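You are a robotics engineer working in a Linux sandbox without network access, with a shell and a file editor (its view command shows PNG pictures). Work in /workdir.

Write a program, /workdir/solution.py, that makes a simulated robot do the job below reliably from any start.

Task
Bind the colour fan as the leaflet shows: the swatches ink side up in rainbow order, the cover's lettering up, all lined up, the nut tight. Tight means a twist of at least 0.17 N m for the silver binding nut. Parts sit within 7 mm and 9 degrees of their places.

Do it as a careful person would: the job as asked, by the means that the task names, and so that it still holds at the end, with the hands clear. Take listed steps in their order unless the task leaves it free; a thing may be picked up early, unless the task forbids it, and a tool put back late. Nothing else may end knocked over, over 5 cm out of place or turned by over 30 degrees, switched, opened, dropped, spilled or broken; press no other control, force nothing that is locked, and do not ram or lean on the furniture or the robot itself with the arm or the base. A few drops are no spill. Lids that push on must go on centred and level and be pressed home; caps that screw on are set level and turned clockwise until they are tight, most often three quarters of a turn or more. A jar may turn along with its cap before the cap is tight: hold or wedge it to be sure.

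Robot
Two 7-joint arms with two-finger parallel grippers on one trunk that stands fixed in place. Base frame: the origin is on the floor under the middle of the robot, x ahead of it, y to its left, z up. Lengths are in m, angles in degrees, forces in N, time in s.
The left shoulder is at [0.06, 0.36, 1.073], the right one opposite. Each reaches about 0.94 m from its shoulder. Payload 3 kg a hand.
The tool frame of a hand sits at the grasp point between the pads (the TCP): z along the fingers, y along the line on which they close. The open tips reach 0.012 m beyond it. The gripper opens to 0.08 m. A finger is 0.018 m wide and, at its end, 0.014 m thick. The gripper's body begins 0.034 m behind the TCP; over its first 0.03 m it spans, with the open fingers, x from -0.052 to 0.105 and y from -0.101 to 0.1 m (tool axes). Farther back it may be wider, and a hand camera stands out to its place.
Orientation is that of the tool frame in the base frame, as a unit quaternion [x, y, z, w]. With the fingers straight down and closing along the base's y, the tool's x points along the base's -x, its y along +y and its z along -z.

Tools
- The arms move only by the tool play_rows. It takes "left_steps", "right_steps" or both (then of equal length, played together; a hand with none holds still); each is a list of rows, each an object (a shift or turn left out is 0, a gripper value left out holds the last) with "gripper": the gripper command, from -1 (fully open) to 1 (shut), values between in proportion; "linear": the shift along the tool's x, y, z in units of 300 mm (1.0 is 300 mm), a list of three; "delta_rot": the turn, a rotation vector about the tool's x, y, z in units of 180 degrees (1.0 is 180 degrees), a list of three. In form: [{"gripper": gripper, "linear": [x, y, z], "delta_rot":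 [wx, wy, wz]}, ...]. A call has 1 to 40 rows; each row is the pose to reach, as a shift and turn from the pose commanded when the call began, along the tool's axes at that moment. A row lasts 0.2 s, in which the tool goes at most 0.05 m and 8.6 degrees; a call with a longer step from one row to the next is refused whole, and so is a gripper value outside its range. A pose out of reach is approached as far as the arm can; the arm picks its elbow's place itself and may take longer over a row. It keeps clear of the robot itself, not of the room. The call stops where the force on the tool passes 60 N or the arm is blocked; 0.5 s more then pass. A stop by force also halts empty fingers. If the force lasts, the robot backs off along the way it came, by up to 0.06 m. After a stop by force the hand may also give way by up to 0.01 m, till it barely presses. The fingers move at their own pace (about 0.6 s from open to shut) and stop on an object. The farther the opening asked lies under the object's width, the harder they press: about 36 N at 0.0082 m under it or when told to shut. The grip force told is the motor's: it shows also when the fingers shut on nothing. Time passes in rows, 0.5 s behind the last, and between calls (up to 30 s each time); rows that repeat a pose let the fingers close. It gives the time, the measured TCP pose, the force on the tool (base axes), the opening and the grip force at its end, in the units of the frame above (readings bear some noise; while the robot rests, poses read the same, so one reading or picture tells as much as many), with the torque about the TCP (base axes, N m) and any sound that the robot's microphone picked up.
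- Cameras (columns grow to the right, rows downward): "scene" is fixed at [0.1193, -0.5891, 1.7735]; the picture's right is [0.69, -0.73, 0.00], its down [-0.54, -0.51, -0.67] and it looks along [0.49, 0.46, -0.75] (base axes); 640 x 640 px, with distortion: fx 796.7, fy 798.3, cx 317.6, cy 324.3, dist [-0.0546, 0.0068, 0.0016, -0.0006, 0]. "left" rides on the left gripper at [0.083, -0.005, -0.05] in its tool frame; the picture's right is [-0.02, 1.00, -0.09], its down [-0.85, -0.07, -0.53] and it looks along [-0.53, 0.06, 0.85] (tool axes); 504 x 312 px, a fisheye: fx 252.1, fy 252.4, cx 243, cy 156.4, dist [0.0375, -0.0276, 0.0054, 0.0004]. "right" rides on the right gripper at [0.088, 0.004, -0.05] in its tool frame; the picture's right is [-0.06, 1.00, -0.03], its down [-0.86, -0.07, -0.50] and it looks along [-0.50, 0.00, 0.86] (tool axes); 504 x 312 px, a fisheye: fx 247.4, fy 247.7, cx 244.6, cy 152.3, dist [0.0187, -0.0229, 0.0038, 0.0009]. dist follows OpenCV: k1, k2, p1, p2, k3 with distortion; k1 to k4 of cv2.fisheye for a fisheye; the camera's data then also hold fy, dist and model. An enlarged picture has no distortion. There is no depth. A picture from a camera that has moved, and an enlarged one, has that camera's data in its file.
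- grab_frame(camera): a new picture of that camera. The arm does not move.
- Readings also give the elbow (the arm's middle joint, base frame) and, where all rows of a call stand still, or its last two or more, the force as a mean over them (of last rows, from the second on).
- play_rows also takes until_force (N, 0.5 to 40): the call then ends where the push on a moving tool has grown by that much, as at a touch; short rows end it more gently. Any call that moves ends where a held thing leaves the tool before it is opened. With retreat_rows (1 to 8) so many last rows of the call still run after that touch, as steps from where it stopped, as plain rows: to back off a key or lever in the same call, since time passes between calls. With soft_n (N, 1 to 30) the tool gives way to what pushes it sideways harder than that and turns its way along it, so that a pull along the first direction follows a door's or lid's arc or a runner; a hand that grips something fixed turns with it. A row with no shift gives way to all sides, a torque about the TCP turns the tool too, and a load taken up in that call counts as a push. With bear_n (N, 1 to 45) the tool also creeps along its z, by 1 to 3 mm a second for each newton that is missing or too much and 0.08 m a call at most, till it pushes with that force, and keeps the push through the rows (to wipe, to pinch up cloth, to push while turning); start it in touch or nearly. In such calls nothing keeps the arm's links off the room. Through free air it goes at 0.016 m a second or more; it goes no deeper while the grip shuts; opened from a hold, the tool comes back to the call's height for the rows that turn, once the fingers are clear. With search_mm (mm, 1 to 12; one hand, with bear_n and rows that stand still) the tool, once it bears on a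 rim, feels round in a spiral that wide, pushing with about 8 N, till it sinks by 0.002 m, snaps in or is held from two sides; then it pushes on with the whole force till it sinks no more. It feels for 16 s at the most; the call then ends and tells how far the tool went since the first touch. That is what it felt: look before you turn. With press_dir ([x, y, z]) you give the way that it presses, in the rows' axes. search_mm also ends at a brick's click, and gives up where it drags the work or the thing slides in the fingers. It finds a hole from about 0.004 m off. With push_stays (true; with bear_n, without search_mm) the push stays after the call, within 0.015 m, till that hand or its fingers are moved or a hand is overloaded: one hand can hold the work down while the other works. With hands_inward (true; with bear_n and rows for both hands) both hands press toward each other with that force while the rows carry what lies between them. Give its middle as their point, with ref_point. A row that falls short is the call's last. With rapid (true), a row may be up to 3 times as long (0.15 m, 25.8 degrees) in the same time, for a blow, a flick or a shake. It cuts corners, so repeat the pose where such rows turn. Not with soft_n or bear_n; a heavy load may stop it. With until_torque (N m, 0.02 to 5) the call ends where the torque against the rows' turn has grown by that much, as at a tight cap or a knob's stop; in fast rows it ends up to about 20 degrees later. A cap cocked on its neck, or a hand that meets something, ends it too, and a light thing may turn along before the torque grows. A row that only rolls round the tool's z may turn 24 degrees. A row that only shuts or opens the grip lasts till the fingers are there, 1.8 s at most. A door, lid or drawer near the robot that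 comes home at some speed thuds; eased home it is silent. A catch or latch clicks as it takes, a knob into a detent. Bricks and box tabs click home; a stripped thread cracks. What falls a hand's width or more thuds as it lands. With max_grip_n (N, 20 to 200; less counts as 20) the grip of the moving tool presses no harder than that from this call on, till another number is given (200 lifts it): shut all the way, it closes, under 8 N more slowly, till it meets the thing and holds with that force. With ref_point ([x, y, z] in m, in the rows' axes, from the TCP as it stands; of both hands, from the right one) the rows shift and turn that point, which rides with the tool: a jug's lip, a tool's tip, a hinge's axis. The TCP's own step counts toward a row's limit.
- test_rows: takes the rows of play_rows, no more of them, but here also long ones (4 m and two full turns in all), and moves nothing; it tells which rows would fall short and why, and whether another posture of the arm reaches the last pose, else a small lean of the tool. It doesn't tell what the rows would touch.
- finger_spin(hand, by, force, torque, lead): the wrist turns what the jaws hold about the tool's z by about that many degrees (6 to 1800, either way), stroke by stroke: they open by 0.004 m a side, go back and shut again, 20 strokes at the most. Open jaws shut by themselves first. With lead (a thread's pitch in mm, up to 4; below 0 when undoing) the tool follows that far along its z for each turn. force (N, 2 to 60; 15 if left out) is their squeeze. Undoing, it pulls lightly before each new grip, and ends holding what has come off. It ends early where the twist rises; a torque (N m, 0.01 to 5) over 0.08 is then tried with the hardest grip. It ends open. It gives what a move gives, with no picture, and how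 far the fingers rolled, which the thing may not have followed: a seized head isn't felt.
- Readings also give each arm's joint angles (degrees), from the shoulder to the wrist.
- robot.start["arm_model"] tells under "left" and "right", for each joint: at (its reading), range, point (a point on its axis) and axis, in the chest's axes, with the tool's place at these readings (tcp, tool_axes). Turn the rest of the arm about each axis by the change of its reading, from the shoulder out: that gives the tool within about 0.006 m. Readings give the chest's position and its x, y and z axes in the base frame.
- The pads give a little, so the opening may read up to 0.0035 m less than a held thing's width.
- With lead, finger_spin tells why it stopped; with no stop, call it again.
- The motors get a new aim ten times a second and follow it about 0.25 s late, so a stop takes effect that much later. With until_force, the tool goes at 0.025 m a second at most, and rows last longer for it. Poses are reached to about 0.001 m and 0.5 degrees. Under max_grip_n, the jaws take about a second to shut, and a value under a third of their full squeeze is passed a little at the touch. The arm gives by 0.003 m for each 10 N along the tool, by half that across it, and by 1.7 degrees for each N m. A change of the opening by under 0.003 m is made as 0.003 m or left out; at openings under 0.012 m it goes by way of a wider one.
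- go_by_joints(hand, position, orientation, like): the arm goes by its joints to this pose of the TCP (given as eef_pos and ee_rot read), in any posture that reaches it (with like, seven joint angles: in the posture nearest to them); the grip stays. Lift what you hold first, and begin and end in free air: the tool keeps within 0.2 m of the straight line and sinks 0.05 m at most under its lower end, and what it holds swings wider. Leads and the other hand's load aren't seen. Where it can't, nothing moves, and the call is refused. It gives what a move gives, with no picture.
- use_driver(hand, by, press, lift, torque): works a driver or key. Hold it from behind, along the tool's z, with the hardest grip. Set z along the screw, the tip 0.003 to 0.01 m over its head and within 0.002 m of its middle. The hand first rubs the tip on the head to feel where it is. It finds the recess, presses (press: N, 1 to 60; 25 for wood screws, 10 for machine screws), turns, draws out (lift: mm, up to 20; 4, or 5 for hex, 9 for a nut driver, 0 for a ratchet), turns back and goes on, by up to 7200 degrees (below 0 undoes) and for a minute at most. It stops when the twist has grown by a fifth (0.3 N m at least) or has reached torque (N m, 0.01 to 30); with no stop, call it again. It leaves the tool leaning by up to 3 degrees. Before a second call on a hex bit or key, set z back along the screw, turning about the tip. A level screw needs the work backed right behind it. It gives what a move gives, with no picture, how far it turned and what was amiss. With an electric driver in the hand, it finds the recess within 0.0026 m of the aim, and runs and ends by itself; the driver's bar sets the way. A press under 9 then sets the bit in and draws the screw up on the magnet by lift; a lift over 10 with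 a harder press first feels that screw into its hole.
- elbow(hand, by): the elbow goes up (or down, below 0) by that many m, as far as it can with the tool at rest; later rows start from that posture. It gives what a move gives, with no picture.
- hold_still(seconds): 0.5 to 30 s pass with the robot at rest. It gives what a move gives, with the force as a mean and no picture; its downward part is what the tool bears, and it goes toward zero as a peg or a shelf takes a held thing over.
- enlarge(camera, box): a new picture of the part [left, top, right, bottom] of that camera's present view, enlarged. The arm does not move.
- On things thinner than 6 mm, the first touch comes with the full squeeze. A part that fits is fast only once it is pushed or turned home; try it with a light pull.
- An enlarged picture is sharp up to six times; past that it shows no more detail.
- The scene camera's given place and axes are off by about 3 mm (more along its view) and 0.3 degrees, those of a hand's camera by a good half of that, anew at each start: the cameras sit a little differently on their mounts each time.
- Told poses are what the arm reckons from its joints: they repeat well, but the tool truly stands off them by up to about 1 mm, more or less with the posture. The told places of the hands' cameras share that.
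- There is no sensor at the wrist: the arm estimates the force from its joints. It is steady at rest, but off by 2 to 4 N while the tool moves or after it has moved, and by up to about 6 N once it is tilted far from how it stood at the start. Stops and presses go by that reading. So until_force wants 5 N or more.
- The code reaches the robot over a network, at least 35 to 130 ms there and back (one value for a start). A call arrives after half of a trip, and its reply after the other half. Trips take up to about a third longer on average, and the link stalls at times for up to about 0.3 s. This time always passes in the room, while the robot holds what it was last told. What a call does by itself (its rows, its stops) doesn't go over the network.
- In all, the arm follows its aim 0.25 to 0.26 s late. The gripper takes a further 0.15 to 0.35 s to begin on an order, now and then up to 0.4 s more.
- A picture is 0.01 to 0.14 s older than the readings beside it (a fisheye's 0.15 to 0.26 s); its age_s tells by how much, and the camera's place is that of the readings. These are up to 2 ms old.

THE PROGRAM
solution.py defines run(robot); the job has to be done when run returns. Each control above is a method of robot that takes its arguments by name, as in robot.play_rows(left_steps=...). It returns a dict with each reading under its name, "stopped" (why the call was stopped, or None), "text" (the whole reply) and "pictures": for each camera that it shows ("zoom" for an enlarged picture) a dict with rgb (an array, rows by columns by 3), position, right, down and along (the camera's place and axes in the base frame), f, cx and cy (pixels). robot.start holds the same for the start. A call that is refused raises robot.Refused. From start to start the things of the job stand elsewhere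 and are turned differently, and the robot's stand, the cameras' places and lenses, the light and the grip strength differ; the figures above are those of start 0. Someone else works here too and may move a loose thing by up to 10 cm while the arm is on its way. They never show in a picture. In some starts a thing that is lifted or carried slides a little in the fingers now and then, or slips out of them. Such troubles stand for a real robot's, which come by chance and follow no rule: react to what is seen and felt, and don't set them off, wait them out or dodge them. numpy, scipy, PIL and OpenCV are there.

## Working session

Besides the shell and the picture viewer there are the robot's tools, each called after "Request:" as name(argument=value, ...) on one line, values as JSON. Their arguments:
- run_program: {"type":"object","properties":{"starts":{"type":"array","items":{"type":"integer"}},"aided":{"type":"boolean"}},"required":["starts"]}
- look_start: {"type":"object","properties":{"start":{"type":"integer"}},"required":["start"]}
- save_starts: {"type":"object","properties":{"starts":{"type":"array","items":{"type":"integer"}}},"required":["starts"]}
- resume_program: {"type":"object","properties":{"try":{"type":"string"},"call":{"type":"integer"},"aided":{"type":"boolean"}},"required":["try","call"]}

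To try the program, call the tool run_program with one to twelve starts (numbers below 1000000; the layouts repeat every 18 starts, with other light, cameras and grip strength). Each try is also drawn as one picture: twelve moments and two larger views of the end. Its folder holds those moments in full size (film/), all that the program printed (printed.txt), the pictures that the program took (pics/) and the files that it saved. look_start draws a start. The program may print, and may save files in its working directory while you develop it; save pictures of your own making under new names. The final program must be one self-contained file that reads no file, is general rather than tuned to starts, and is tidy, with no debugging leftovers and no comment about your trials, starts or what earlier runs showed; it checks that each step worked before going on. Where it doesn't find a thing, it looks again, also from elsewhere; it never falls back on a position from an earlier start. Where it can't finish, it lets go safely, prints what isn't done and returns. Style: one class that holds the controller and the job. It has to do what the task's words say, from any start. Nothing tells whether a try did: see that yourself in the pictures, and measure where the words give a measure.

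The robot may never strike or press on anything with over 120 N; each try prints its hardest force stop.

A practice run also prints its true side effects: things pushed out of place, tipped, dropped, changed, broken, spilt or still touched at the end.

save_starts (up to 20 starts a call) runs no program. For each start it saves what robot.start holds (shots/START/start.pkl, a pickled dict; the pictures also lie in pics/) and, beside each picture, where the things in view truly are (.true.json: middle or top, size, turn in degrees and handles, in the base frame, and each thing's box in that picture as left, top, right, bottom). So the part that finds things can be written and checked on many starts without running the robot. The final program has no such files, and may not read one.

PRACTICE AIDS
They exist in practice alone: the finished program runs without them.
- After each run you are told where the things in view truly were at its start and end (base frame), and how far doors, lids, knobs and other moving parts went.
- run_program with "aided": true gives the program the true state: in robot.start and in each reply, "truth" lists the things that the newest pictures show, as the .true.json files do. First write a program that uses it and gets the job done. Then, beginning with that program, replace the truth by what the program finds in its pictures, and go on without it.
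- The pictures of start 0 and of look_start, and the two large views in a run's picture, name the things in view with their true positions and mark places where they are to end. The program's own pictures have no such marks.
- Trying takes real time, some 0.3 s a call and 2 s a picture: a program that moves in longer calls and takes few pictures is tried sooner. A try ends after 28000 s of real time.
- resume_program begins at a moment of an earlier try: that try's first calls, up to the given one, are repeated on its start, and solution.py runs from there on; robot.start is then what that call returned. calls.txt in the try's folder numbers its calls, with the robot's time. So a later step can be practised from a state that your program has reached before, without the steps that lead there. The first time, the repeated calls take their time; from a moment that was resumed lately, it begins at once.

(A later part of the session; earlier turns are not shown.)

```bash
cd /workdir && wc -l src/*.py && cat src/a_head.py && cat src/f_class.py
```

```text
   67 src/a_head.py
  215 src/b_vision.py
   47 src/c_round.py
  149 src/d_find.py
   90 src/e_hand.py
  571 src/f_class.py
  118 src/g_nut.py
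 1257 total
"""Binds the colour fan: seven swatches and the front cover go onto the back cover's post, then the nut."""
from types import SimpleNamespace

import cv2
import numpy as np
from scipy.spatial.transform import Rotation

ORDER = ("purple", "blue", "teal", "green", "yellow", "orange", "red", "front cover")
BACK = "back cover"
NUT = "nut"
HANDS = ("left", "right")
OTHER = {"left": "right", "right": "left"}
SIDE = {"left": 1, "right": -1}
UP = np.array([0.0, 0.0, 1.0])
FLIP = np.diag([1.0, -1.0, -1.0])
DOWN = np.diag([-1.0, 1.0, -1.0])

# The parts' shapes in m at a scale of 1; the scale itself is measured.
# A plate's frame lies in the middle of its top face, with x toward the hole or post and z up.
LENGTH, WIDTH, CORNER = 0.120, 0.040, 0.005
HOLE_X, HOLE_RADIUS = 0.044, 0.0043
THICKNESS = {**dict.fromkeys(ORDER, 0.003), "front cover": 0.004, BACK: 0.008}
FAN_HEIGHT = sum(THICKNESS.values())
POST_TOP = 0.0443
POST_SHAPE = np.array([(0.004, -0.014), (0.004, -0.001), (0.0032, 0.0)])
NUT_RADIUS, NUT_RIM, NUT_TOP = 0.0125, 0.0125, 0.018
NUT_SHAPE = np.array([(NUT_RADIUS, 0), (NUT_RADIUS, NUT_RIM), (0.0105, 0.0148), (0.006, 0.0172), (0.001, NUT_TOP)])
THREAD_START = 0.040
RACK_TOP = 0.013
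LEAFLET_LEAN = 0.72

# Edges of a black finger pad that its hand's camera sees, in the tool frame with the jaws shut.
PAD_EDGES = np.array([[(0.009, 0.0095, -0.003), (0.009, 0.0095, 0.008)],
                      [(0.009, 0.008, 0.0097), (0.009, 0.001, 0.0097)]])

# Colours against the table's: log(R/G) and log(B/G), their spread along and across
# that direction, then log brightness and its spread.
COLOURS = {
    "purple": (0.42, 0.78, 0.22, 0.07, -0.25, 0.45),
    "blue": (-0.23, 0.57, 0.17, 0.07, -0.2, 0.45),
    "teal": (-0.75, 0.12, 0.24, 0.07, -0.25, 0.45),
    "green": (-0.43, -0.45, 0.22, 0.06, -0.3, 0.45),
    "yellow": (0.16, -0.85, 0.22, 0.05, -0.1, 0.4),
    "orange": (0.47, -0.45, 0.15, 0.06, -0.05, 0.3),
    "red": (0.81, 0.08, 0.2, 0.07, -0.3, 0.45),
    "brown": (0.31, -0.10, 0.06, 0.06, -0.7, 0.3),
    "wood": (0.25, -0.32, 0.08, 0.04, -0.15, 0.35),
    "grey": (0.07, 0.11, 0.05, 0.04, -0.3, 0.8),
    "table": (0.0, -0.001, 0.04, 0.04, -0.1, 0.35),
}
PAINT = {**{name: name for name in ORDER}, "front cover": "brown", BACK: "brown"}


TIP = 0.012
SHOULDER = {hand: np.array([0.06, 0.36 * SIDE[hand], 1.073]) for hand in HANDS}

# The part of the room that is searched: cell size, then the ranges of x, y and z.
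CELL = 0.003
WORK_DEPTHS, WORK_WIDTHS, WORK_HEIGHTS = (0.46, 1.12), (-0.72, 0.72), (0.66, 0.83)
TRAVEL_HEIGHT = 0.09
GRIP_DEPTH = 0.008

# The turning hand swings this many degrees each way beside the holding one. The twists are in N m.
HALF_STROKE = 35
SNUG_TWIST, FINAL_TWIST = 0.3, 0.5




class Trouble(Exception):
    """A step did not work out."""


class FanBinder:
    """Controls the two arms and does the job."""

    def __init__(self, robot):
        self.robot = robot
        self.reading = robot.start
        self.aim = {hand: self.tool(hand) for hand in HANDS}
        self.mount = {}
        self.last_view = None
        self.camera_error = {hand: np.zeros(3) for hand in HANDS}
        self.table = float(np.mean(WORK_HEIGHTS))
        self.area = lattice(np.arange(*WORK_DEPTHS, CELL), np.arange(*WORK_WIDTHS, CELL), [self.table])[:, :, 0]
        self.allowed = np.ones(self.area.shape[:2], bool)
        self.bare = (np.abs(self.area[..., 0] - 0.74) < 0.1) & (np.abs(self.area[..., 1]) < 0.55)
        self.leaflet = np.zeros((0, 3))
        self.racks = np.zeros(self.area.shape[:2], bool)
        self.scale = 1.0
        self.parts = {}
        self.stacked = [BACK]
        self.nut_on = False
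        self.held = dict.fromkeys(HANDS)
        self.failed_grips = []

    # Moving

    def call(self, control, **arguments):
        try:
            reply = getattr(self.robot, control)(**arguments)
        except self.robot.Refused as refusal:
            raise Trouble(f"the robot refused a step ({refusal})") from refusal
        if "left_eef_pos" in reply:
            self.reading = reply
        return reply

    def tool(self, hand):
        return frame(self.reading[f"{hand}_eef_pos"], Rotation.from_quat(self.reading[f"{hand}_ee_rot"]).as_matrix())

    def opening(self, hand):
        return self.reading[f"{hand}_width"]

    def move(self, hand, goal, step=0.04, settle=0, **options):
        """Moves a hand on a straight line, turning within its wrist's range. Tells whether it got there."""
        start = self.aim[hand]
        (lean_a, roll_a, _), (lean_b, roll_b, _) = lean_and_roll(hand, start), lean_and_roll(hand, goal)
        swing = np.hypot(roll_b - roll_a, np.degrees(np.linalg.norm(lean_b - lean_a)))
        count = int(np.clip(np.ceil(max(np.linalg.norm(goal.p - start.p) / step, swing / 8.1)), 1, 40))
        rows = []
        for part in ([k / count for k in range(1, count + 1)] + [1.0] * settle)[:40]:
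            axes = (Rotation.from_rotvec(lean_a + part * (lean_b - lean_a)).as_matrix()
                    @ turn("z", roll_a + part * (roll_b - roll_a)) @ DOWN)
            rows.append({"linear": ((goal.p - start.p) @ start.R * part / 0.3).tolist(),
                         "delta_rot": (Rotation.from_matrix(start.R.T @ axes).as_rotvec() / np.pi).tolist()})
        stopped = self.call("play_rows", **{f"{hand}_steps": rows}, **options)["stopped"]
        tool = self.tool(hand)
        arrived = not stopped and np.linalg.norm(tool.p - goal.p) < 0.004 and angle_between(tool.R, goal.R) < 3
        # Rows count from the commanded pose, which is not told, so it is tracked and drawn toward the measured one.
        drift = Rotation.from_matrix(goal.R.T @ tool.R).as_rotvec()
        self.aim[hand] = frame(0.8 * goal.p + 0.2 * tool.p, goal.R @ Rotation.from_rotvec(0.2 * drift).as_matrix()) if arrived else tool
        load = self.held[hand]
        if load and ("left the tool" in (stopped or "") or self.opening(hand) < load.width - 0.005):
            self.held[hand] = None
            self.parts[load.name] = absolute(shifted(tool, (self.table + 0.012 - tool.p[2]) * UP), load)
            raise Trouble(f"the {load.name} slipped out of the fingers")
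        if not arrived and not options:
            raise Trouble(f"the {hand} arm was held up")
        return arrived

    def feel(self, hand, goal, step=0.0015):
        """Moves slowly and stops at a touch. Tells whether the way was free."""
        return self.move(hand, goal, step, until_force=5)

    def rise(self, hand, height=TRAVEL_HEIGHT):
        missing = self.table + height - self.aim[hand].p[2]
        if missing > 0.002:
            self.move(hand, shifted(self.aim[hand], missing * UP), 0.02)

    def park(self, hand):
        rest = frame([0.42, 0.55 * SIDE[hand], self.table + 0.22], DOWN)
        if np.linalg.norm(self.aim[hand].p - rest.p) > 0.05:
            self.rise(hand)
            self.move(hand, rest)

    def travel(self, hand, goal):
        """Goes to a pose over the top of the things on the table, with the other hand out of the way."""
        self.park(OTHER[hand])
        self.rise(hand)
        missing = self.table + TRAVEL_HEIGHT - goal.p[2]
        if missing > 0:
            self.move(hand, shifted(goal, missing * UP))
        self.move(hand, goal, 0.015 if missing > 0 else 0.04, settle=2)

    def jaws(self, hand, opening, force=200):
        self.call("play_rows", **{f"{hand}_steps": [{"gripper": float(np.clip(1 - opening / 0.04, -1, 1))}]}, max_grip_n=force)
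        return self.opening(hand)

    def holding_at(self, hand, pose):
        """The tool pose that brings what a hand holds to a pose."""
        axes = pose.R @ self.held[hand].R.T
        return frame(pose.p - axes @ self.held[hand].p, axes)

    # Seeing

    def look(self, hand):
        picture = self.call("enlarge", camera=hand, box=[94, 0, 394, 300])["pictures"]["zoom"]
        axes = Rotation.from_matrix(np.stack([picture[key] for key in ("right", "down", "along")], 1)).as_matrix()
        camera = frame(picture["position"], axes)
        tool = absolute(camera, self.mount.setdefault(hand, relative(camera, self.tool(hand))))
        camera = shifted(camera, -tool.R @ self.camera_error[hand])
        self.last_view = make_view(picture, camera, tool, self.opening(hand), self.area[::3, ::3][self.bare[::3, ::3]])
        return self.last_view

    def sweep(self, hand, x=0.58, ys=(0.08, 0.25, 0.42)):
        """Views of a hand's half of the table."""
        self.jaws(hand, 0.06)
        views = []
        for y in ys:
            self.travel(hand, frame([x, y * SIDE[hand], self.table + 0.255], DOWN))
            views.append(self.look(hand))
        return views

    def calibrate(self, hand, views):
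        """Corrects a camera's told place by where it sees its own hand's pads."""
        errors = []
        for view in views:
            pads = fit_shape([unmasked(view)], view.tool.p, pad_outline, [0.0064] * 3, dark=True)
            errors.append(relative(view.tool, pads).p)
        self.camera_error[hand] += np.median(errors, axis=0)
        for view in views:
            view.p -= view.tool.R @ np.median(errors, axis=0)

    def survey(self):
        """Measures the table, the parts' size and the leaflet's place, and finds the parts."""
        views = []
        for hand in HANDS:
            self.rise(hand, 0.22)
        for hand in HANDS:
            own = self.sweep(hand)
            self.calibrate(hand, own)
            views += own
        self.area[..., 2] = swatch_level(views, self.area) - 0.004
        plates = [find_plate(views, name, self.area, self.allowed, 1.0) for name in ORDER[:-1]]
        plates = [fit_plate(showing(views, face(plate)), plate, (0.004, 0.003, 0.002, 0.002, 0.001), free_scale=True)
                  for plate in plates if plate and len(showing(views, face(plate))) > 1]
        if len(plates) < 3:
            raise Trouble("the swatches were not found")
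        self.scale = float(np.median([plate.scale for plate in plates])) + 0.006
        top = np.percentile([plate.p[2] for plate in plates], 70)
        self.table = self.area[..., 2] = float(top - (RACK_TOP + THICKNESS[ORDER[0]]) * self.scale)
        leaflet = find_leaflet(views, self.area)
        if leaflet:
            x, y, _ = np.moveaxis((self.area - leaflet.p) @ leaflet.R, -1, 0)
            self.allowed = (x < -0.003) | (np.abs(y) > 0.26 + x)
            sheet = lattice([-0.006], np.arange(-0.26, 0.26, 0.012), np.arange(0, 0.14, 0.012)).reshape(-1, 3)
            self.leaflet = place(leaflet, sheet + np.outer(sheet[:, 2], [LEAFLET_LEAN, 0, 0]))
        self.note(views)
        self.bare = (overhead(views, "table", self.area) > 0.3) & self.allowed
        if BACK in self.parts:
            self.bare |= (beyond(self.parts[BACK], self.area) < 0.014) & self.allowed & ~self.racks

    def loose(self):
        """Names of the parts that lie in the open: the top of the stack and what is still to go on it."""
        gone = self.stacked[:-1] + [load.name for load in self.held.values() if load] + [NUT] * self.nut_on
        return [name for name in (BACK, *ORDER, NUT) if name not in gone]

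    def note(self, views, around=None):
        """Notes the racks and the parts that views show, on the whole table or around a point. Gives the parts' names."""
        cells = np.s_[:, :]
        if around is not None:
            middle = np.clip(np.round((around - self.area[0, 0])[:2] / CELL).astype(int), 0, self.allowed.shape)
            cells = tuple(slice(max(0, index - 60), index + 60) for index in middle)
        area, allowed = self.area[cells], self.allowed[cells]
        rails = area + RACK_TOP * self.scale * UP
        visible = sum(seen(view, view.clear, rails) for view in views) > 0.99
        self.racks[cells][visible] = ((overhead(views, "wood", rails) > 0.6) & allowed)[visible]
        found = []
        for name in self.loose():
            if name == NUT:
                elsewhere = around is not None and NUT in self.parts and np.linalg.norm(self.parts[NUT].p - around) > 0.06
                part = None if elsewhere else find_nut(views, area, allowed, self.scale)
            else:
                level = self.stack_height() if name == self.stacked[-1] else 0.011
                part = find_plate(views, name, area + level * UP, allowed, self.scale)
            if part and (name == NUT or showing(views, face(part), 0.8)):
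                if name == self.stacked[-1] != BACK and part.R[:, 0] @ self.top.R[:, 0] < 0:
                    part.R = part.R @ turn("z", 180)
                self.parts[name] = part
                found.append(name)
                if name != NUT:
                    self.racks[cells][beyond(part, rails) < 0.004] = False
        return found

    def viewpoint(self, point, aside=0):
        """A free hand, and a pose from which its camera has a good view of a point of the table."""
        target = np.array([*point[:2], np.clip(point[2], self.table + 0.01, self.table + 0.035)])
        hands = sorted((hand for hand in HANDS if not self.held[hand]), key=lambda hand: np.linalg.norm(point - SHOULDER[hand]))
        for pitch, distance in ((0, 0.095), (10, 0.095), (20, 0.1), (30, 0.11), (30, 0.2), (30, 0.3)):
            for hand in hands:
                axes = turn("z", azimuth(hand, point) + aside) @ DOWN @ turn("y", -pitch)
                pose = frame(target - distance * axes[:, 2], axes)
                if strain(hand, pose) < 0.8 and free_advance(pose, 0.08, self.leaflet, self.table, 0.01) > 0.01:
                    return hand, pose
        raise Trouble("a part lies out of reach")

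    def find(self, name):
        """Looks at a part from close by, then from another side; searches the table if it is not where it was."""
        for search in (None, (0.58, (0.08, 0.25, 0.42)), (0.5, (0.0, 0.17, 0.34, 0.55))):
            if search:
                self.note([view for hand in HANDS if not self.held[hand] for view in self.sweep(hand, *search)])
            for aside in (0, 35, -35) if name in self.parts else ():
                expected = self.parts[name].p
                hand, pose = self.viewpoint(expected, aside)
                self.travel(hand, pose)
                if name in self.note([self.look(hand)], expected):
                    part = self.parts[name]
                    if np.linalg.norm((part.p - expected)[:2]) < 0.04 and part.support > (0.25 if name == NUT else 0.6):
                        return part
        raise Trouble(f"the {name} was not found")

    @property
    def top(self):
        return self.parts[self.stacked[-1]]

    def stack_height(self):
        return sum(THICKNESS[name] for name in self.stacked) * self.scale

    def post(self):
        """The middle of the post's top."""
        return np.array([*place(self.top, [HOLE_X * self.scale, 0, 0])[:2], self.table + POST_TOP * self.scale])
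< truncated lines 311-360 >
...lace on the table for a part, by a cost of its pose there."""
        room = self.room(part.name)
        height = 0.0 if part.name == NUT else self.stack_height() if part.name == self.stacked[-1] else THICKNESS[part.name] * self.scale
        poses = [frame(point + height * UP, axes, name=part.name, scale=self.scale)
                 for axes in (turn("z", yaw) for yaw in headings) for point in self.area[::3, ::3][room[::3, ::3] > 0.035]]
        best, lowest = None, np.inf
        for first, index in sorted((self.cramp(room, pose) + 2 * np.linalg.norm((pose.p - part.p)[:2]), index)
                                   for index, pose in enumerate(poses)):
            if first >= lowest:
                break
            total = first + cost(poses[index])
            if total < lowest:
                best, lowest = poses[index], total
        if best is None:
            raise Trouble(f"there is no free place for the {part.name}")
        return best

    def work_strain(self, pose):
        """How hard it is for both arms to work on a stack at a pose; to get at it together they need it crosswise."""
        tools = [self.on_fan(pose, [along, across, 0.055], FLIP) for along, across in ((-0.01, -0.04), (-0.01, 0.04), (0.045, 0))]
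        holder, hold = self.tail_grip(pose)
        crosswise = np.degrees(np.arcsin(min(1.0, abs(pose.R[1, 0]))))
        return max(strain(holder, hold), (70 - crosswise) / 20, *(strain(hand, tool) for hand in HANDS for tool in tools))

    def on_fan(self, top, point, axes):
        """A pose given in the frame that lies on the table under a stack's top plate."""
        return absolute(levelled(frame([*top.p[:2], self.table], top.R)), frame(point, axes))

    def tail_grip(self, top):
        """The hand that holds the fan by its free end while the nut is turned, and its pose, leaning away from the nut."""
        pose = self.on_fan(top, [0.009 - LENGTH * self.scale / 2, 0, 0.0165], DOWN @ turn("y", -20))
        return "left" if top.R[1, 0] < 0 else "right", pose

    # Taking and putting down

    def take(self, part, grip):
        """Looks at a part once more from just over it, and takes and lifts it."""
        hand = grip.hand
        self.jaws(hand, grip.opening)
        self.travel(hand, absolute(absolute(part, grip), frame([0, 0, -0.035], np.eye(3))))
        view = self.look(hand)
        again = fit_nut([view], part, 0.006) if part.name == NUT else fit_plate([view], part)
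        if again.support < (0.2 if part.name == NUT else 0.5) or np.linalg.norm(again.p - part.p) > 0.006:
            raise Trouble(f"the {part.name} is not where it was")
        part = self.parts[part.name] = levelled(again) if tilt(again) < 2.5 or part.name in self.stacked else again
        pose = absolute(part, grip)
        self.failed_grips.append(pose.p)
        self.move(hand, shifted(pose, -0.02 * pose.R[:, 2]), 0.008)
        self.feel(hand, pose, 0.002)
        if relative(self.tool(hand), pose).p[2] > grip.spare + 0.0005:
            raise Trouble(f"the fingers did not get beside the {part.name}")
        width = self.jaws(hand, max(0.0, grip.width - 0.012))
        if abs(width + 0.001 - grip.width) > 0.003:
            self.jaws(hand, grip.opening)
            raise Trouble(f"the fingers missed the {part.name}")
        self.failed_grips.pop()
        self.held[hand] = frame(**{**vars(relative(self.tool(hand), part)), "width": width})
        self.move(hand, shifted(self.aim[hand], 0.012 * UP), 0.004)
        self.rise(hand)
        return hand

    def release(self, hand, gap=0.005):
        load, self.held[hand] = self.held[hand], None
        self.parts[load.name] = absolute(self.tool(hand), load)
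        self.jaws(hand, load.width + 2 * gap)
        self.move(hand, shifted(self.aim[hand], 0.015 * UP), 0.005)
        self.rise(hand)

    def put_down(self, hand, spot=None):
        """Sets what a hand holds on the table: at a given spot, or nearby where it is easy to take again."""
        def cost(pose):
            again = absolute(pose, frame([0, 0, 0], FLIP))
            return 2 * strain(hand, self.holding_at(hand, pose)) + 2 * min(strain(either, again) for either in HANDS)

        if spot is None:
            part = absolute(self.tool(hand), self.held[hand])
            spot = self.choose_spot(part, heading(part.R) + np.array([0, -30, 30, -60, 60]), cost)
        pose = self.holding_at(hand, spot)
        self.travel(hand, shifted(pose, 0.045 * UP))
        self.feel(hand, shifted(pose, -0.005 * UP), 0.003)
        self.release(hand)

    def check_load(self, hand):
        """Looks how a part lies in the hand. Gives the view, with the part masked out."""
        view, load = self.look(hand), self.held[hand]
        part = (fit_held_nut if load.name == NUT else fit_held_plate)(view, absolute(view.tool, load))
        if part is None:
            raise Trouble(f"the {load.name} does not lie in the hand as it should")
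        self.held[hand] = frame(**{**vars(relative(view.tool, part)), "width": load.width})
        return view

    def push(self, plate):
        """Pushes a plate to where the fingers can get at it."""
        pushes = [relative(plate, push) for push in plate_pushes(plate)]
        obstacles, outlook = self.obstacles(plate.name), {}
        for push in pushes:
            if tuple(push.way) not in outlook:
                moved = shifted(plate, push.way)
                grip = self.choose_grip(moved, plate_grips(moved), (0.003,))
                blocked = (beyond(moved, obstacles) < 0) & (beyond(plate, obstacles) > 0) & (obstacles[:, 2] > plate.p[2])
                outlook[tuple(push.way)] = (grip.cost if grip else 12) + 6 * blocked.any()
            push.cost += outlook[tuple(push.way)]
        push = self.choose_grip(plate, pushes, (0.003, 0.001))
        if push is None:
            raise Trouble(f"the fingers cannot get at the {plate.name}")
        hand, start = push.hand, absolute(plate, push)
        self.failed_grips.append(start.p)
        self.jaws(hand, 0.0)
        self.travel(hand, shifted(start, 0.025 * UP))
        if not self.feel(hand, start, 0.002):
            self.move(hand, shifted(self.aim[hand], 0.001 * UP))
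        self.move(hand, shifted(self.aim[hand], push.way + 0.006 * unit(push.way)), 0.003, until_force=8)
        self.move(hand, shifted(self.aim[hand], 0.002 * UP - 0.003 * unit(push.way)))
        self.rise(hand)

    def fetch(self, name):
        """Takes a part so that it can go on the post, by way of a push or a free spot of the table if need be."""
        for _ in range(6):
            part = self.find(name)
            part = levelled(part) if tilt(part) < 2.5 else part
            if name == NUT:
                grip = self.choose_grip(part, round_grips(0.0115 * UP, 2 * NUT_RADIUS * self.scale), (0.008, 0.004))
                if grip is None:
                    raise Trouble("the fingers cannot get at the nut")
            else:
                grip = self.choose_grip(part, plate_grips(part), (0.004, 0.0027, 0.0016))
                if grip is None or grip.cost > 9:
                    self.push(part)
                    continue
            hand = self.take(part, grip)
            self.check_load(hand)
            if can_thread(self.held[hand], 0.003):
                return hand
            self.put_down(hand)
        raise Trouble(f"no good hold on the {name} was found")

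    # Stacking

    def place_stack(self):
        """Carries the back cover by its post to where both arms can work on it, unless it lies there already."""
        def work_cost(pose):
            return 3 * self.work_strain(pose) ** 2

        def carried(hand, pose):
            return min(3.0, strain(hand, absolute(spot, relative(top, pose))))

        for attempt in range(4):
            top = levelled(self.find(self.stacked[-1]))
            spot = self.choose_spot(top, (96, 103, 110, 117, -96, -103, -110, -117), work_cost)
            room = self.room(top.name)
            if work_cost(top) + self.cramp(room, top) < work_cost(spot) + self.cramp(room, spot) + 1.0 + attempt:
                return
            height = max(POST_TOP * self.scale - self.stack_height() - 0.003, 0.012)
            grips = round_grips(np.array([HOLE_X * self.scale, 0, height]), 2 * POST_SHAPE[0, 0] * self.scale)
            grip = self.choose_grip(top, grips, (0.008,), carried)
            if grip is None:
                raise Trouble("the back cover is out of reach")
            hand = self.take(top, grip)
            self.put_down(hand, spot if strain(hand, self.holding_at(hand, spot)) <= 1 else None)
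        raise Trouble("the back cover does not stay where both arms reach it")

    def over_post(self, hand, post, across, height):
        """The tool pose that holds a part lined up with the stack, its hole's lower rim beside or over the post's top."""
        load, axes = self.held[hand], levelled(self.top).R
        if not can_thread(load, 0.006):
            raise Trouble(f"the {load.name} has slid in the fingers")
        tool = axes @ load.R.T
        if angle_between(tool, self.aim[hand].R) < 1:
            tool = self.aim[hand].R
        back = 0.05 if across and load.name == NUT else 0.0
        return frame(post + axes @ [-back, across, height] - tool @ mouth(load), tool)

    def sight_post(self, views):
        """Fits the stack and its post to views. Gives the post's top, or None if the stack is not there."""
        top = fit_plate(views, self.top)
        if top.support < 0.55 or tilt(top) > 5:
            return None
        self.parts[top.name] = top
        guess = place(top, [HOLE_X * self.scale, 0, 0]) + (POST_TOP * self.scale - self.stack_height()) * UP
        post = fit_shape(views, guess, round_outline(POST_SHAPE * self.scale, above=-0.01), (0.0008, 0.0008, 0.0024))
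        return post.p if post.support > 0.45 else guess

    def locate_post(self, hand):
        """Looks at the post past both sides of the part in hand."""
        for _ in range(2):
            across = np.copysign(0.042, (self.aim[hand].p - self.top.p) @ self.top.R[:, 1])
            self.travel(hand, self.over_post(hand, self.post(), across, 0.012))
            views = [self.check_load(hand)]
            if fit_plate(views, self.top).support > 0.5:
                self.move(hand, self.over_post(hand, self.post(), -across, 0.012), settle=2)
                post = self.sight_post(views + [self.check_load(hand)])
                if post is not None:
                    return post
            if self.work_strain(self.find(self.top.name)) > 1:
                break
        raise Trouble("the stack is not where it was")

    def aim_at_post(self, hand):
        """Brings the hole of the part in hand just over the post. Gives the post's top."""
        post, lag = self.locate_post(hand), np.zeros(3)
        self.move(hand, self.over_post(hand, post, 0, 0.012))
        for _ in range(4):
            self.move(hand, shifted(self.over_post(hand, post, 0, 0.007), lag), 0.006)
            self.move(hand, shifted(self.over_post(hand, post, 0, 0.0018), lag), 0.002, settle=1)
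            miss = post - mouth(absolute(self.check_load(hand).tool, self.held[hand]))
            if np.linalg.norm(miss[:2]) < 0.0004:
                break
            lag = (self.aim[hand].p - self.over_post(hand, post, 0, 0).p + 0.85 * miss) * [1, 1, 0]
        return post

    def thread(self, hand):
        """Lowers the plate in hand over the post and onto the stack."""
        for _ in range(5):
            post = self.aim_at_post(hand)
            free = self.feel(hand, shifted(self.aim[hand], -0.009 * UP), 0.001)
            plate = absolute(self.check_load(hand).tool, self.held[hand])
            if free and place(plate, [HOLE_X * self.scale, 0, 0])[2] < post[2] - 0.001:
                drop = plate.p[2] - self.table - self.stack_height() - THICKNESS[plate.name] * self.scale
                self.feel(hand, shifted(self.aim[hand], -drop * UP), 0.002)
                return
            self.move(hand, shifted(self.aim[hand], 0.018 * UP), 0.003)
        raise Trouble("the hole did not go over the post")

    def add_plate(self, name):
        """Puts one more plate on the post and checks that it lies on the stack."""
        if self.work_strain(self.top) > 1:
            self.place_stack()
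        hand = self.fetch(name)
        self.thread(hand)
        post = self.post()
        self.release(hand)
        self.rise(hand, 0.11)
        level = self.table + self.stack_height() + THICKNESS[name] * self.scale
        expected = levelled(shifted(self.parts[name], (level - self.parts[name].p[2]) * UP))
        plate = fit_plate([self.look(hand)], expected, (0.012, 0.008, 0.005, 0.003, 0.0015, 0.001))
        hole = place(plate, [HOLE_X * self.scale, 0, 0])
        if plate.support < 0.5 or tilt(plate) > 5 or abs(hole[2] - level) > 0.005 or np.linalg.norm((hole - post)[:2]) > 0.008:
            raise Trouble(f"the {name} does not lie flat on the stack")
        below = self.top
        self.parts[name] = plate
        self.stacked.append(name)
        self.failed_grips.clear()
        if abs(wrap(heading(plate.R) - heading(below.R))) > 6:
            self.parts[name] = frame(**{**vars(plate), "p": [*below.p[:2], level], "R": below.R})
            self.square()

#NUT
    # The job

    def let_go(self):
        """Puts down whatever is in the hands and lifts them clear."""
        for hand, height in zip(sorted(HANDS, key=lambda hand: -self.aim[hand].p[2]), (0.14, TRAVEL_HEIGHT)):
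            if not self.held[hand] and self.reading[f"{hand}_grasp_force"] > 5 and self.opening(hand) > 0.004:
                self.jaws(hand, self.opening(hand) + 0.014)
            self.rise(hand, height)
        for hand in HANDS:
            if self.held[hand]:
                self.put_down(hand)

    def persist(self, step, *arguments):
        """Does a step, beginning it anew when it runs into trouble. Gives the last trouble if it never works."""
        trouble = None
        for _ in range(8):
            try:
                if trouble:
                    self.let_go()
                step(*arguments)
                return None
            except Trouble as error:
                trouble = error
        return trouble

    def run(self):
        steps = [("finding the parts", self.survey), ("placing the back cover", self.place_stack),
                 *((f"adding the {name}", self.add_plate, name) for name in ORDER),
                 ("binding the fan with the nut", self.bind)]
        for index, (_, *step) in enumerate(steps):
            trouble = self.persist(*step)
            if trouble:
                print(f"Stopped because {trouble}. Not done: {', '.join(step[0] for step in steps[index:])}.")
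                break
        self.persist(self.let_go)
        for hand in HANDS:
            self.persist(self.park, hand)


def run(robot):
    FanBinder(robot).run()
```

```bash
cd /workdir && cat src/g_nut.py && cat dev.py && cat rep.sh && cat mkresume.py && cat ed.py
```

```text
    def pinch(self, hand, pose):
        """Shuts the open fingers on the sides of the stack."""
        self.feel(hand, pose, 0.004)
        if self.tool(hand).p[2] > pose.p[2] + 0.004 or abs(self.jaws(hand, 0.025) - WIDTH * self.scale) > 0.004:
            raise Trouble("the plates could not be lined up")

    def line_up(self, hand, pose):
        """Pinches a tall stack at its top, and any stack at its foot, where the hand keeps hold of it."""
        self.jaws(hand, 0.076)
        self.travel(hand, shifted(pose, (self.stack_height() + 0.005) * UP))
        if self.stack_height() > 0.02:
            self.pinch(hand, shifted(pose, (self.stack_height() - 0.019) * UP))
            self.jaws(hand, 0.076)
        self.pinch(hand, pose)

    def square(self):
        """Lines the plates up, taking hold as near to the post as it can, where they stand out least."""
        stack = frame(**vars(self.on_fan(self.top, [0, 0, 0], np.eye(3))), name="stack")
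        grips = [frame([along, 0, TIP + 0.0025], axes, width=0.068, spare=0.001, cost=40 * (0.01 - along))
                 for along in np.arange(-0.04, 0.011, 0.01) for axes in (FLIP, DOWN)]
        grip = self.choose_grip(stack, grips, (0.004,))
        if grip is None:
            raise Trouble("there is no room beside the stack")
        self.line_up(grip.hand, absolute(stack, grip))
        self.let_go()

    # Binding

    def seat(self, hand):
        """Sets the nut in hand on the post, feeling for the thread if it does not sink onto it at once."""
        def proud():
            return absolute(self.tool(hand), self.held[hand]).p[2] - self.table - THREAD_START * self.scale

        for _ in range(4):
            self.aim_at_post(hand)
            self.feel(hand, shifted(self.aim[hand], -0.012 * UP), 0.001)
            self.move(hand, shifted(self.aim[hand], -0.002 * UP), settle=2, until_force=12)
            if proud() > 0.0015:
                self.move(hand, self.aim[hand], settle=1, bear_n=8, search_mm=4)
            if abs(proud()) < 0.0033:
                return
            self.move(hand, shifted(self.aim[hand], 0.02 * UP), 0.004, until_force=12)
        raise Trouble("the nut did not go onto the post")

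    def nut_gap(self, view):
        """How far over the front cover a view shows the nut on the post, or None if it is not there."""
        outline = round_outline(NUT_SHAPE * self.scale)
        hole = place(self.top, [HOLE_X * self.scale, 0, 0])
        nut = fit_shape([view], hole + 0.004 * UP, outline, (0.0008, 0.0008, 0.008))
        dome = overhead([view], "pale", nut.p + (NUT_RIM * UP + 0.006 * ring(12)) * self.scale).mean()
        self.nut_on = bool(nut.support > 0.2 and dome > 0.2)
        return float(nut.p[2] - hole[2]) if self.nut_on else None

    def inspect(self):
        """Finds the stack. Gives the gap under the nut, or None if the nut is not on the post."""
        self.find(self.top.name)
        self.parts[self.top.name] = at_level(self.last_view, self.top, self.table + self.stack_height())
        return self.nut_gap(self.last_view)

    def roll(self, hand, degrees, step=23.5, **options):
        """Turns a hand about its own axis, clockwise as seen from above. Tells whether a twist stopped it."""
        count = max(1, int(np.ceil(abs(degrees) / step)))
        rows = [{"delta_rot": [0, 0, float(degrees) * k / count / 180]} for k in range(1, count + 1)]
        stopped = self.call("play_rows", **{f"{hand}_steps": rows}, **options)["stopped"]
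        self.aim[hand] = self.tool(hand)
        if stopped and "torque" not in stopped:
            raise Trouble(f"the {hand} hand was held up")
        return bool(stopped)

    def screw(self, hand, middle, twist, step, strokes):
        """Turns the nut stroke by stroke until it resists with a twist at the very start of a stroke."""
        for _ in range(strokes):
            self.roll(hand, wrap(heading(self.aim[hand].R) - heading(middle.R)) - HALF_STROKE)
            if abs(self.jaws(hand, 0.012) - 2 * NUT_RADIUS * self.scale) > 0.004:
                raise Trouble("the fingers missed the nut")
            start = self.tool(hand)
            resisted = self.roll(hand, 2 * HALF_STROKE, step, until_torque=twist)
            self.jaws(hand, 2 * NUT_RADIUS * self.scale + 0.009)
            if resisted and angle_between(start.R, self.tool(hand).R) < 20:
                return
        raise Trouble("the nut does not get tight")

    def tighten(self, twist, step, strokes):
        """One hand lines the fan up and holds it while the other turns the nut."""
        holder, hold = self.tail_grip(self.top)
        hand = OTHER[holder]
        self.line_up(holder, hold)
        middle = self.on_fan(self.top, [HOLE_X * self.scale, 0, FAN_HEIGHT * self.scale + TIP + 0.004], FLIP)
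        self.jaws(hand, 2 * NUT_RADIUS * self.scale + 0.018)
        self.move(hand, shifted(middle, 0.05 * UP), settle=1)
        view = self.look(hand)
        top = at_level(view, fit_plate([view], self.top), self.table + self.stack_height())
        if top.support > 0.4:
            middle.p[:2] = place(top, [HOLE_X * self.scale, 0, 0])[:2]
        self.move(hand, shifted(middle, 0.03 * UP), 0.01)
        if not self.feel(hand, middle, 0.004):
            raise Trouble("the fingers did not get beside the nut")
        self.screw(hand, middle, twist, step, strokes)
        self.let_go()

    def bind(self):
        """Puts the nut on, runs it down and tightens it on the lined-up plates."""
        gap = self.inspect()
        if self.work_strain(self.top) > 1:
            self.place_stack()
        self.square()
        if gap is None:
            hand = self.fetch(NUT)
            self.seat(hand)
            self.release(hand)
        for twist, step, strokes in ((SNUG_TWIST, 14, 48), (FINAL_TWIST, 4, 6)):
            if self.inspect() is None:
                raise Trouble("the nut is not on the post")
            self.tighten(twist, step, strokes)
        gap = self.inspect()
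        if gap is None or gap > 0.0035:
            raise Trouble("the nut does not sit on the cover")



import pickle, sys, time, traceback
LOG=open('log.txt','w')
def log(*a): print(*a,file=LOG,flush=True)
def mm(v): return '['+' '.join(f'{x*1e3:.1f}' for x in v)+']'
def show(x):
    if isinstance(x,SimpleNamespace):
        if hasattr(x,'rgb'): return f'v{x.n}'
        return f"<{getattr(x,'name','')}{mm(x.p)} h{heading(x.R):.1f} t{tilt(x):.1f}"+''.join(f" {k[:3]}={getattr(x,k):.3g}" for k in('support','cost','opening') if hasattr(x,k))+(' '+x.hand if hasattr(x,'hand') else '')+'>'
    if isinstance(x,np.ndarray) and x.shape==(3,): return mm(x)
    if isinstance(x,(list,tuple)): return '('+','.join(map(show,x))+')'
    if isinstance(x,float): return f'{x:.4g}'
    return str(x) if isinstance(x,(str,int,bool,np.bool_,type(None))) else '.'
class Dev(FanBinder):
    def __init__(s,robot):
        super().__init__(robot); s.n=0; s.calls=0; s.T={}; s.depth=0
    def call(s,control,**kw):
        s.calls+=1; r=super().call(control,**kw)
        for t in r.get('truth',[]): s.T[t['name'].replace('fan ','').replace(' swatch','').replace('silver binding ','')]=t
        if control=='enlarge': s.pic=r['pictures']['zoom']
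        elif 'left_eef_pos' not in r: pass
        else:
            h=kw.get('hand') or ('left' if 'left_steps' in kw else 'right'); t=s.tool(h)
            log(' '*s.depth+f"#{s.calls} {control} {h} {mm(t.p)} y{heading(t.R@DOWN):.1f} t{tilt(t):.1f} F{r[h+'_contact_force']} Mz{r[h+'_moment'][2]} w{r[h+'_width']} g{r[h+'_grasp_force']} @{r['clock']} {(r['stopped'] or '')[:200]}"+(' TEXT '+' / '.join(l for l in r['text'].split('\n') if not l.startswith(('left_','right_','chest','clock'))) if control!='play_rows' or 'search_mm' in kw else '')+''.join(f' SOUND {v}' for k,v in r.items() if 'sound' in k or 'heard' in k or 'micro' in k))
        return r
    def look(s,hand):
        v=super().look(hand); s.n+=1; v.n=s.n
        pic=dict(s.pic); rgb=pic.pop('rgb'); cv2.imwrite(f'v{s.n:03d}.jpg',np.asarray(rgb,np.uint8)[:,:,::-1],[cv2.IMWRITE_JPEG_QUALITY,95,cv2.IMWRITE_JPEG_SAMPLING_FACTOR,0x111111])
        with open('views.pkl','ab') as f: pickle.dump((s.n,pic,frame(v.p,v.R),v.tool,v.opening,hand,s.held[hand]),f)
        return v
    def survey(s):
        super().survey(); log('SURVEY',s.table,s.scale,{h:mm(e) for h,e in s.camera_error.items()},[n for n in (BACK,*ORDER,NUT) if n not in s.parts])
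        if BACK in s.T: log('TRUE',s.T[BACK]['foot_top_z'][0],s.T[BACK]['size'][0]/0.12)
    def persist(s,step,*a):
        r=super().persist(step,*a); s.save(); return r
    def save(s):
        with open('states.pkl','ab') as f: pickle.dump({k:v for k,v in vars(s).items() if k not in('robot','pic','area','reading','last_view')},f)
        log('SAVED',s.calls,s.stacked[-1])
def traced(name):
    f=getattr(Dev,name)
    def g(s,*a,**k):
        if name in OPEN: log(' '*s.depth+name.upper(),*map(show,a))
        s.depth+=1
        try: r=f(s,*a,**k)
        except Trouble as e:
            if not hasattr(e,'seen'): e.seen=1; log('TROUBLE',name,e,'#',s.calls,'v',s.n)
            raise
        finally: s.depth-=1
        more=''
        if name=='check_load': more=show(s.held[a[0]])
        if name=='find' and a[0] in s.T: t=s.T[a[0]]; more=f"true {t['centre']} {wrap(t['yaw']+180)} {t['tilt']}"
        if name=='sight_post': more=show(s.top)+mm(place(s.top,[HOLE_X*s.scale,0,0]))
        if r is not None: log(' '*s.depth+name,'->',show(r),f'v{s.n}',more)
        return r
    setattr(Dev,name,g)
OPEN=('take','put_down','push','fetch','place_stack','thread','add_plate','square','seat','tighten','bind','inspect','turn_over','screw')
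for _n in OPEN+('find','nut_gap','choose_grip','choose_spot','check_load','sight_post'):
    if hasattr(Dev,_n): traced(_n)
def run(robot):
    t=time.time(); d=Dev(robot)
    try: d.run()
    except Exception: log('CRASH',traceback.format_exc()); raise
    log('END',d.reading['clock'],round(time.time()-t),round(time.process_time()),d.stacked)
for d in runs/$1_start*; do echo "== $d"; cat $d/printed.txt | head -3 | cut -c1-200; grep -E "SURVEY|^TRUE|TROUBLE|^END|CRASH|SOUND|Error|PUSH|PUT_DOWN|SQUARE|nut_gap" $d/log.txt | sed "s/\['back cover.*'\(.*\)'\]/\1/" | cut -c1-150 | head -${2:-30}; done
"""python3 mkresume.py RUN CALL exp.py : builds solution.py that continues from a saved controller state"""
import sys,pickle,zlib,base64,subprocess
run,call,exp=sys.argv[1],int(sys.argv[2]),sys.argv[3]
st=None
with open(f'runs/{run}/states.pkl','rb') as f:
    while True:
        try: d=pickle.load(f)
        except EOFError: break
        if d['calls']==call: st=d
assert st
b=base64.b64encode(zlib.compress(pickle.dumps(st))).decode()
open('_res.py','w').write(f'''
import zlib,base64
STATE="{b}"
{open(exp).read()}
def run(robot):
    t=time.time(); d=Dev(robot); vars(d).update(pickle.loads(zlib.decompress(base64.b64decode(STATE)))); d.area[...,2]=d.table; d.depth=0
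    try: experiment(d)
    except Exception: log('CRASH',traceback.format_exc())
    d.save()
    log('END',d.reading['clock'],round(time.time()-t))
''')
subprocess.run(['python3','build.py','dev.py','_res.py'],check=True)
def sub(path,old,new):
    s=open(path).read(); assert s.count(old)==1,(path,old,s.count(old)); open(path,'w').write(s.replace(old,new))
def between(path,a,b,new):
    s=open(path).read(); i=s.index(a); j=s.index(b,i+1); open(path,'w').write(s[:i]+new+s[j:])
A,B,C,D,E,F,G=('src/'+n+'.py' for n in('a_head','b_vision','c_round','d_find','e_hand','f_class','g_nut'))
```

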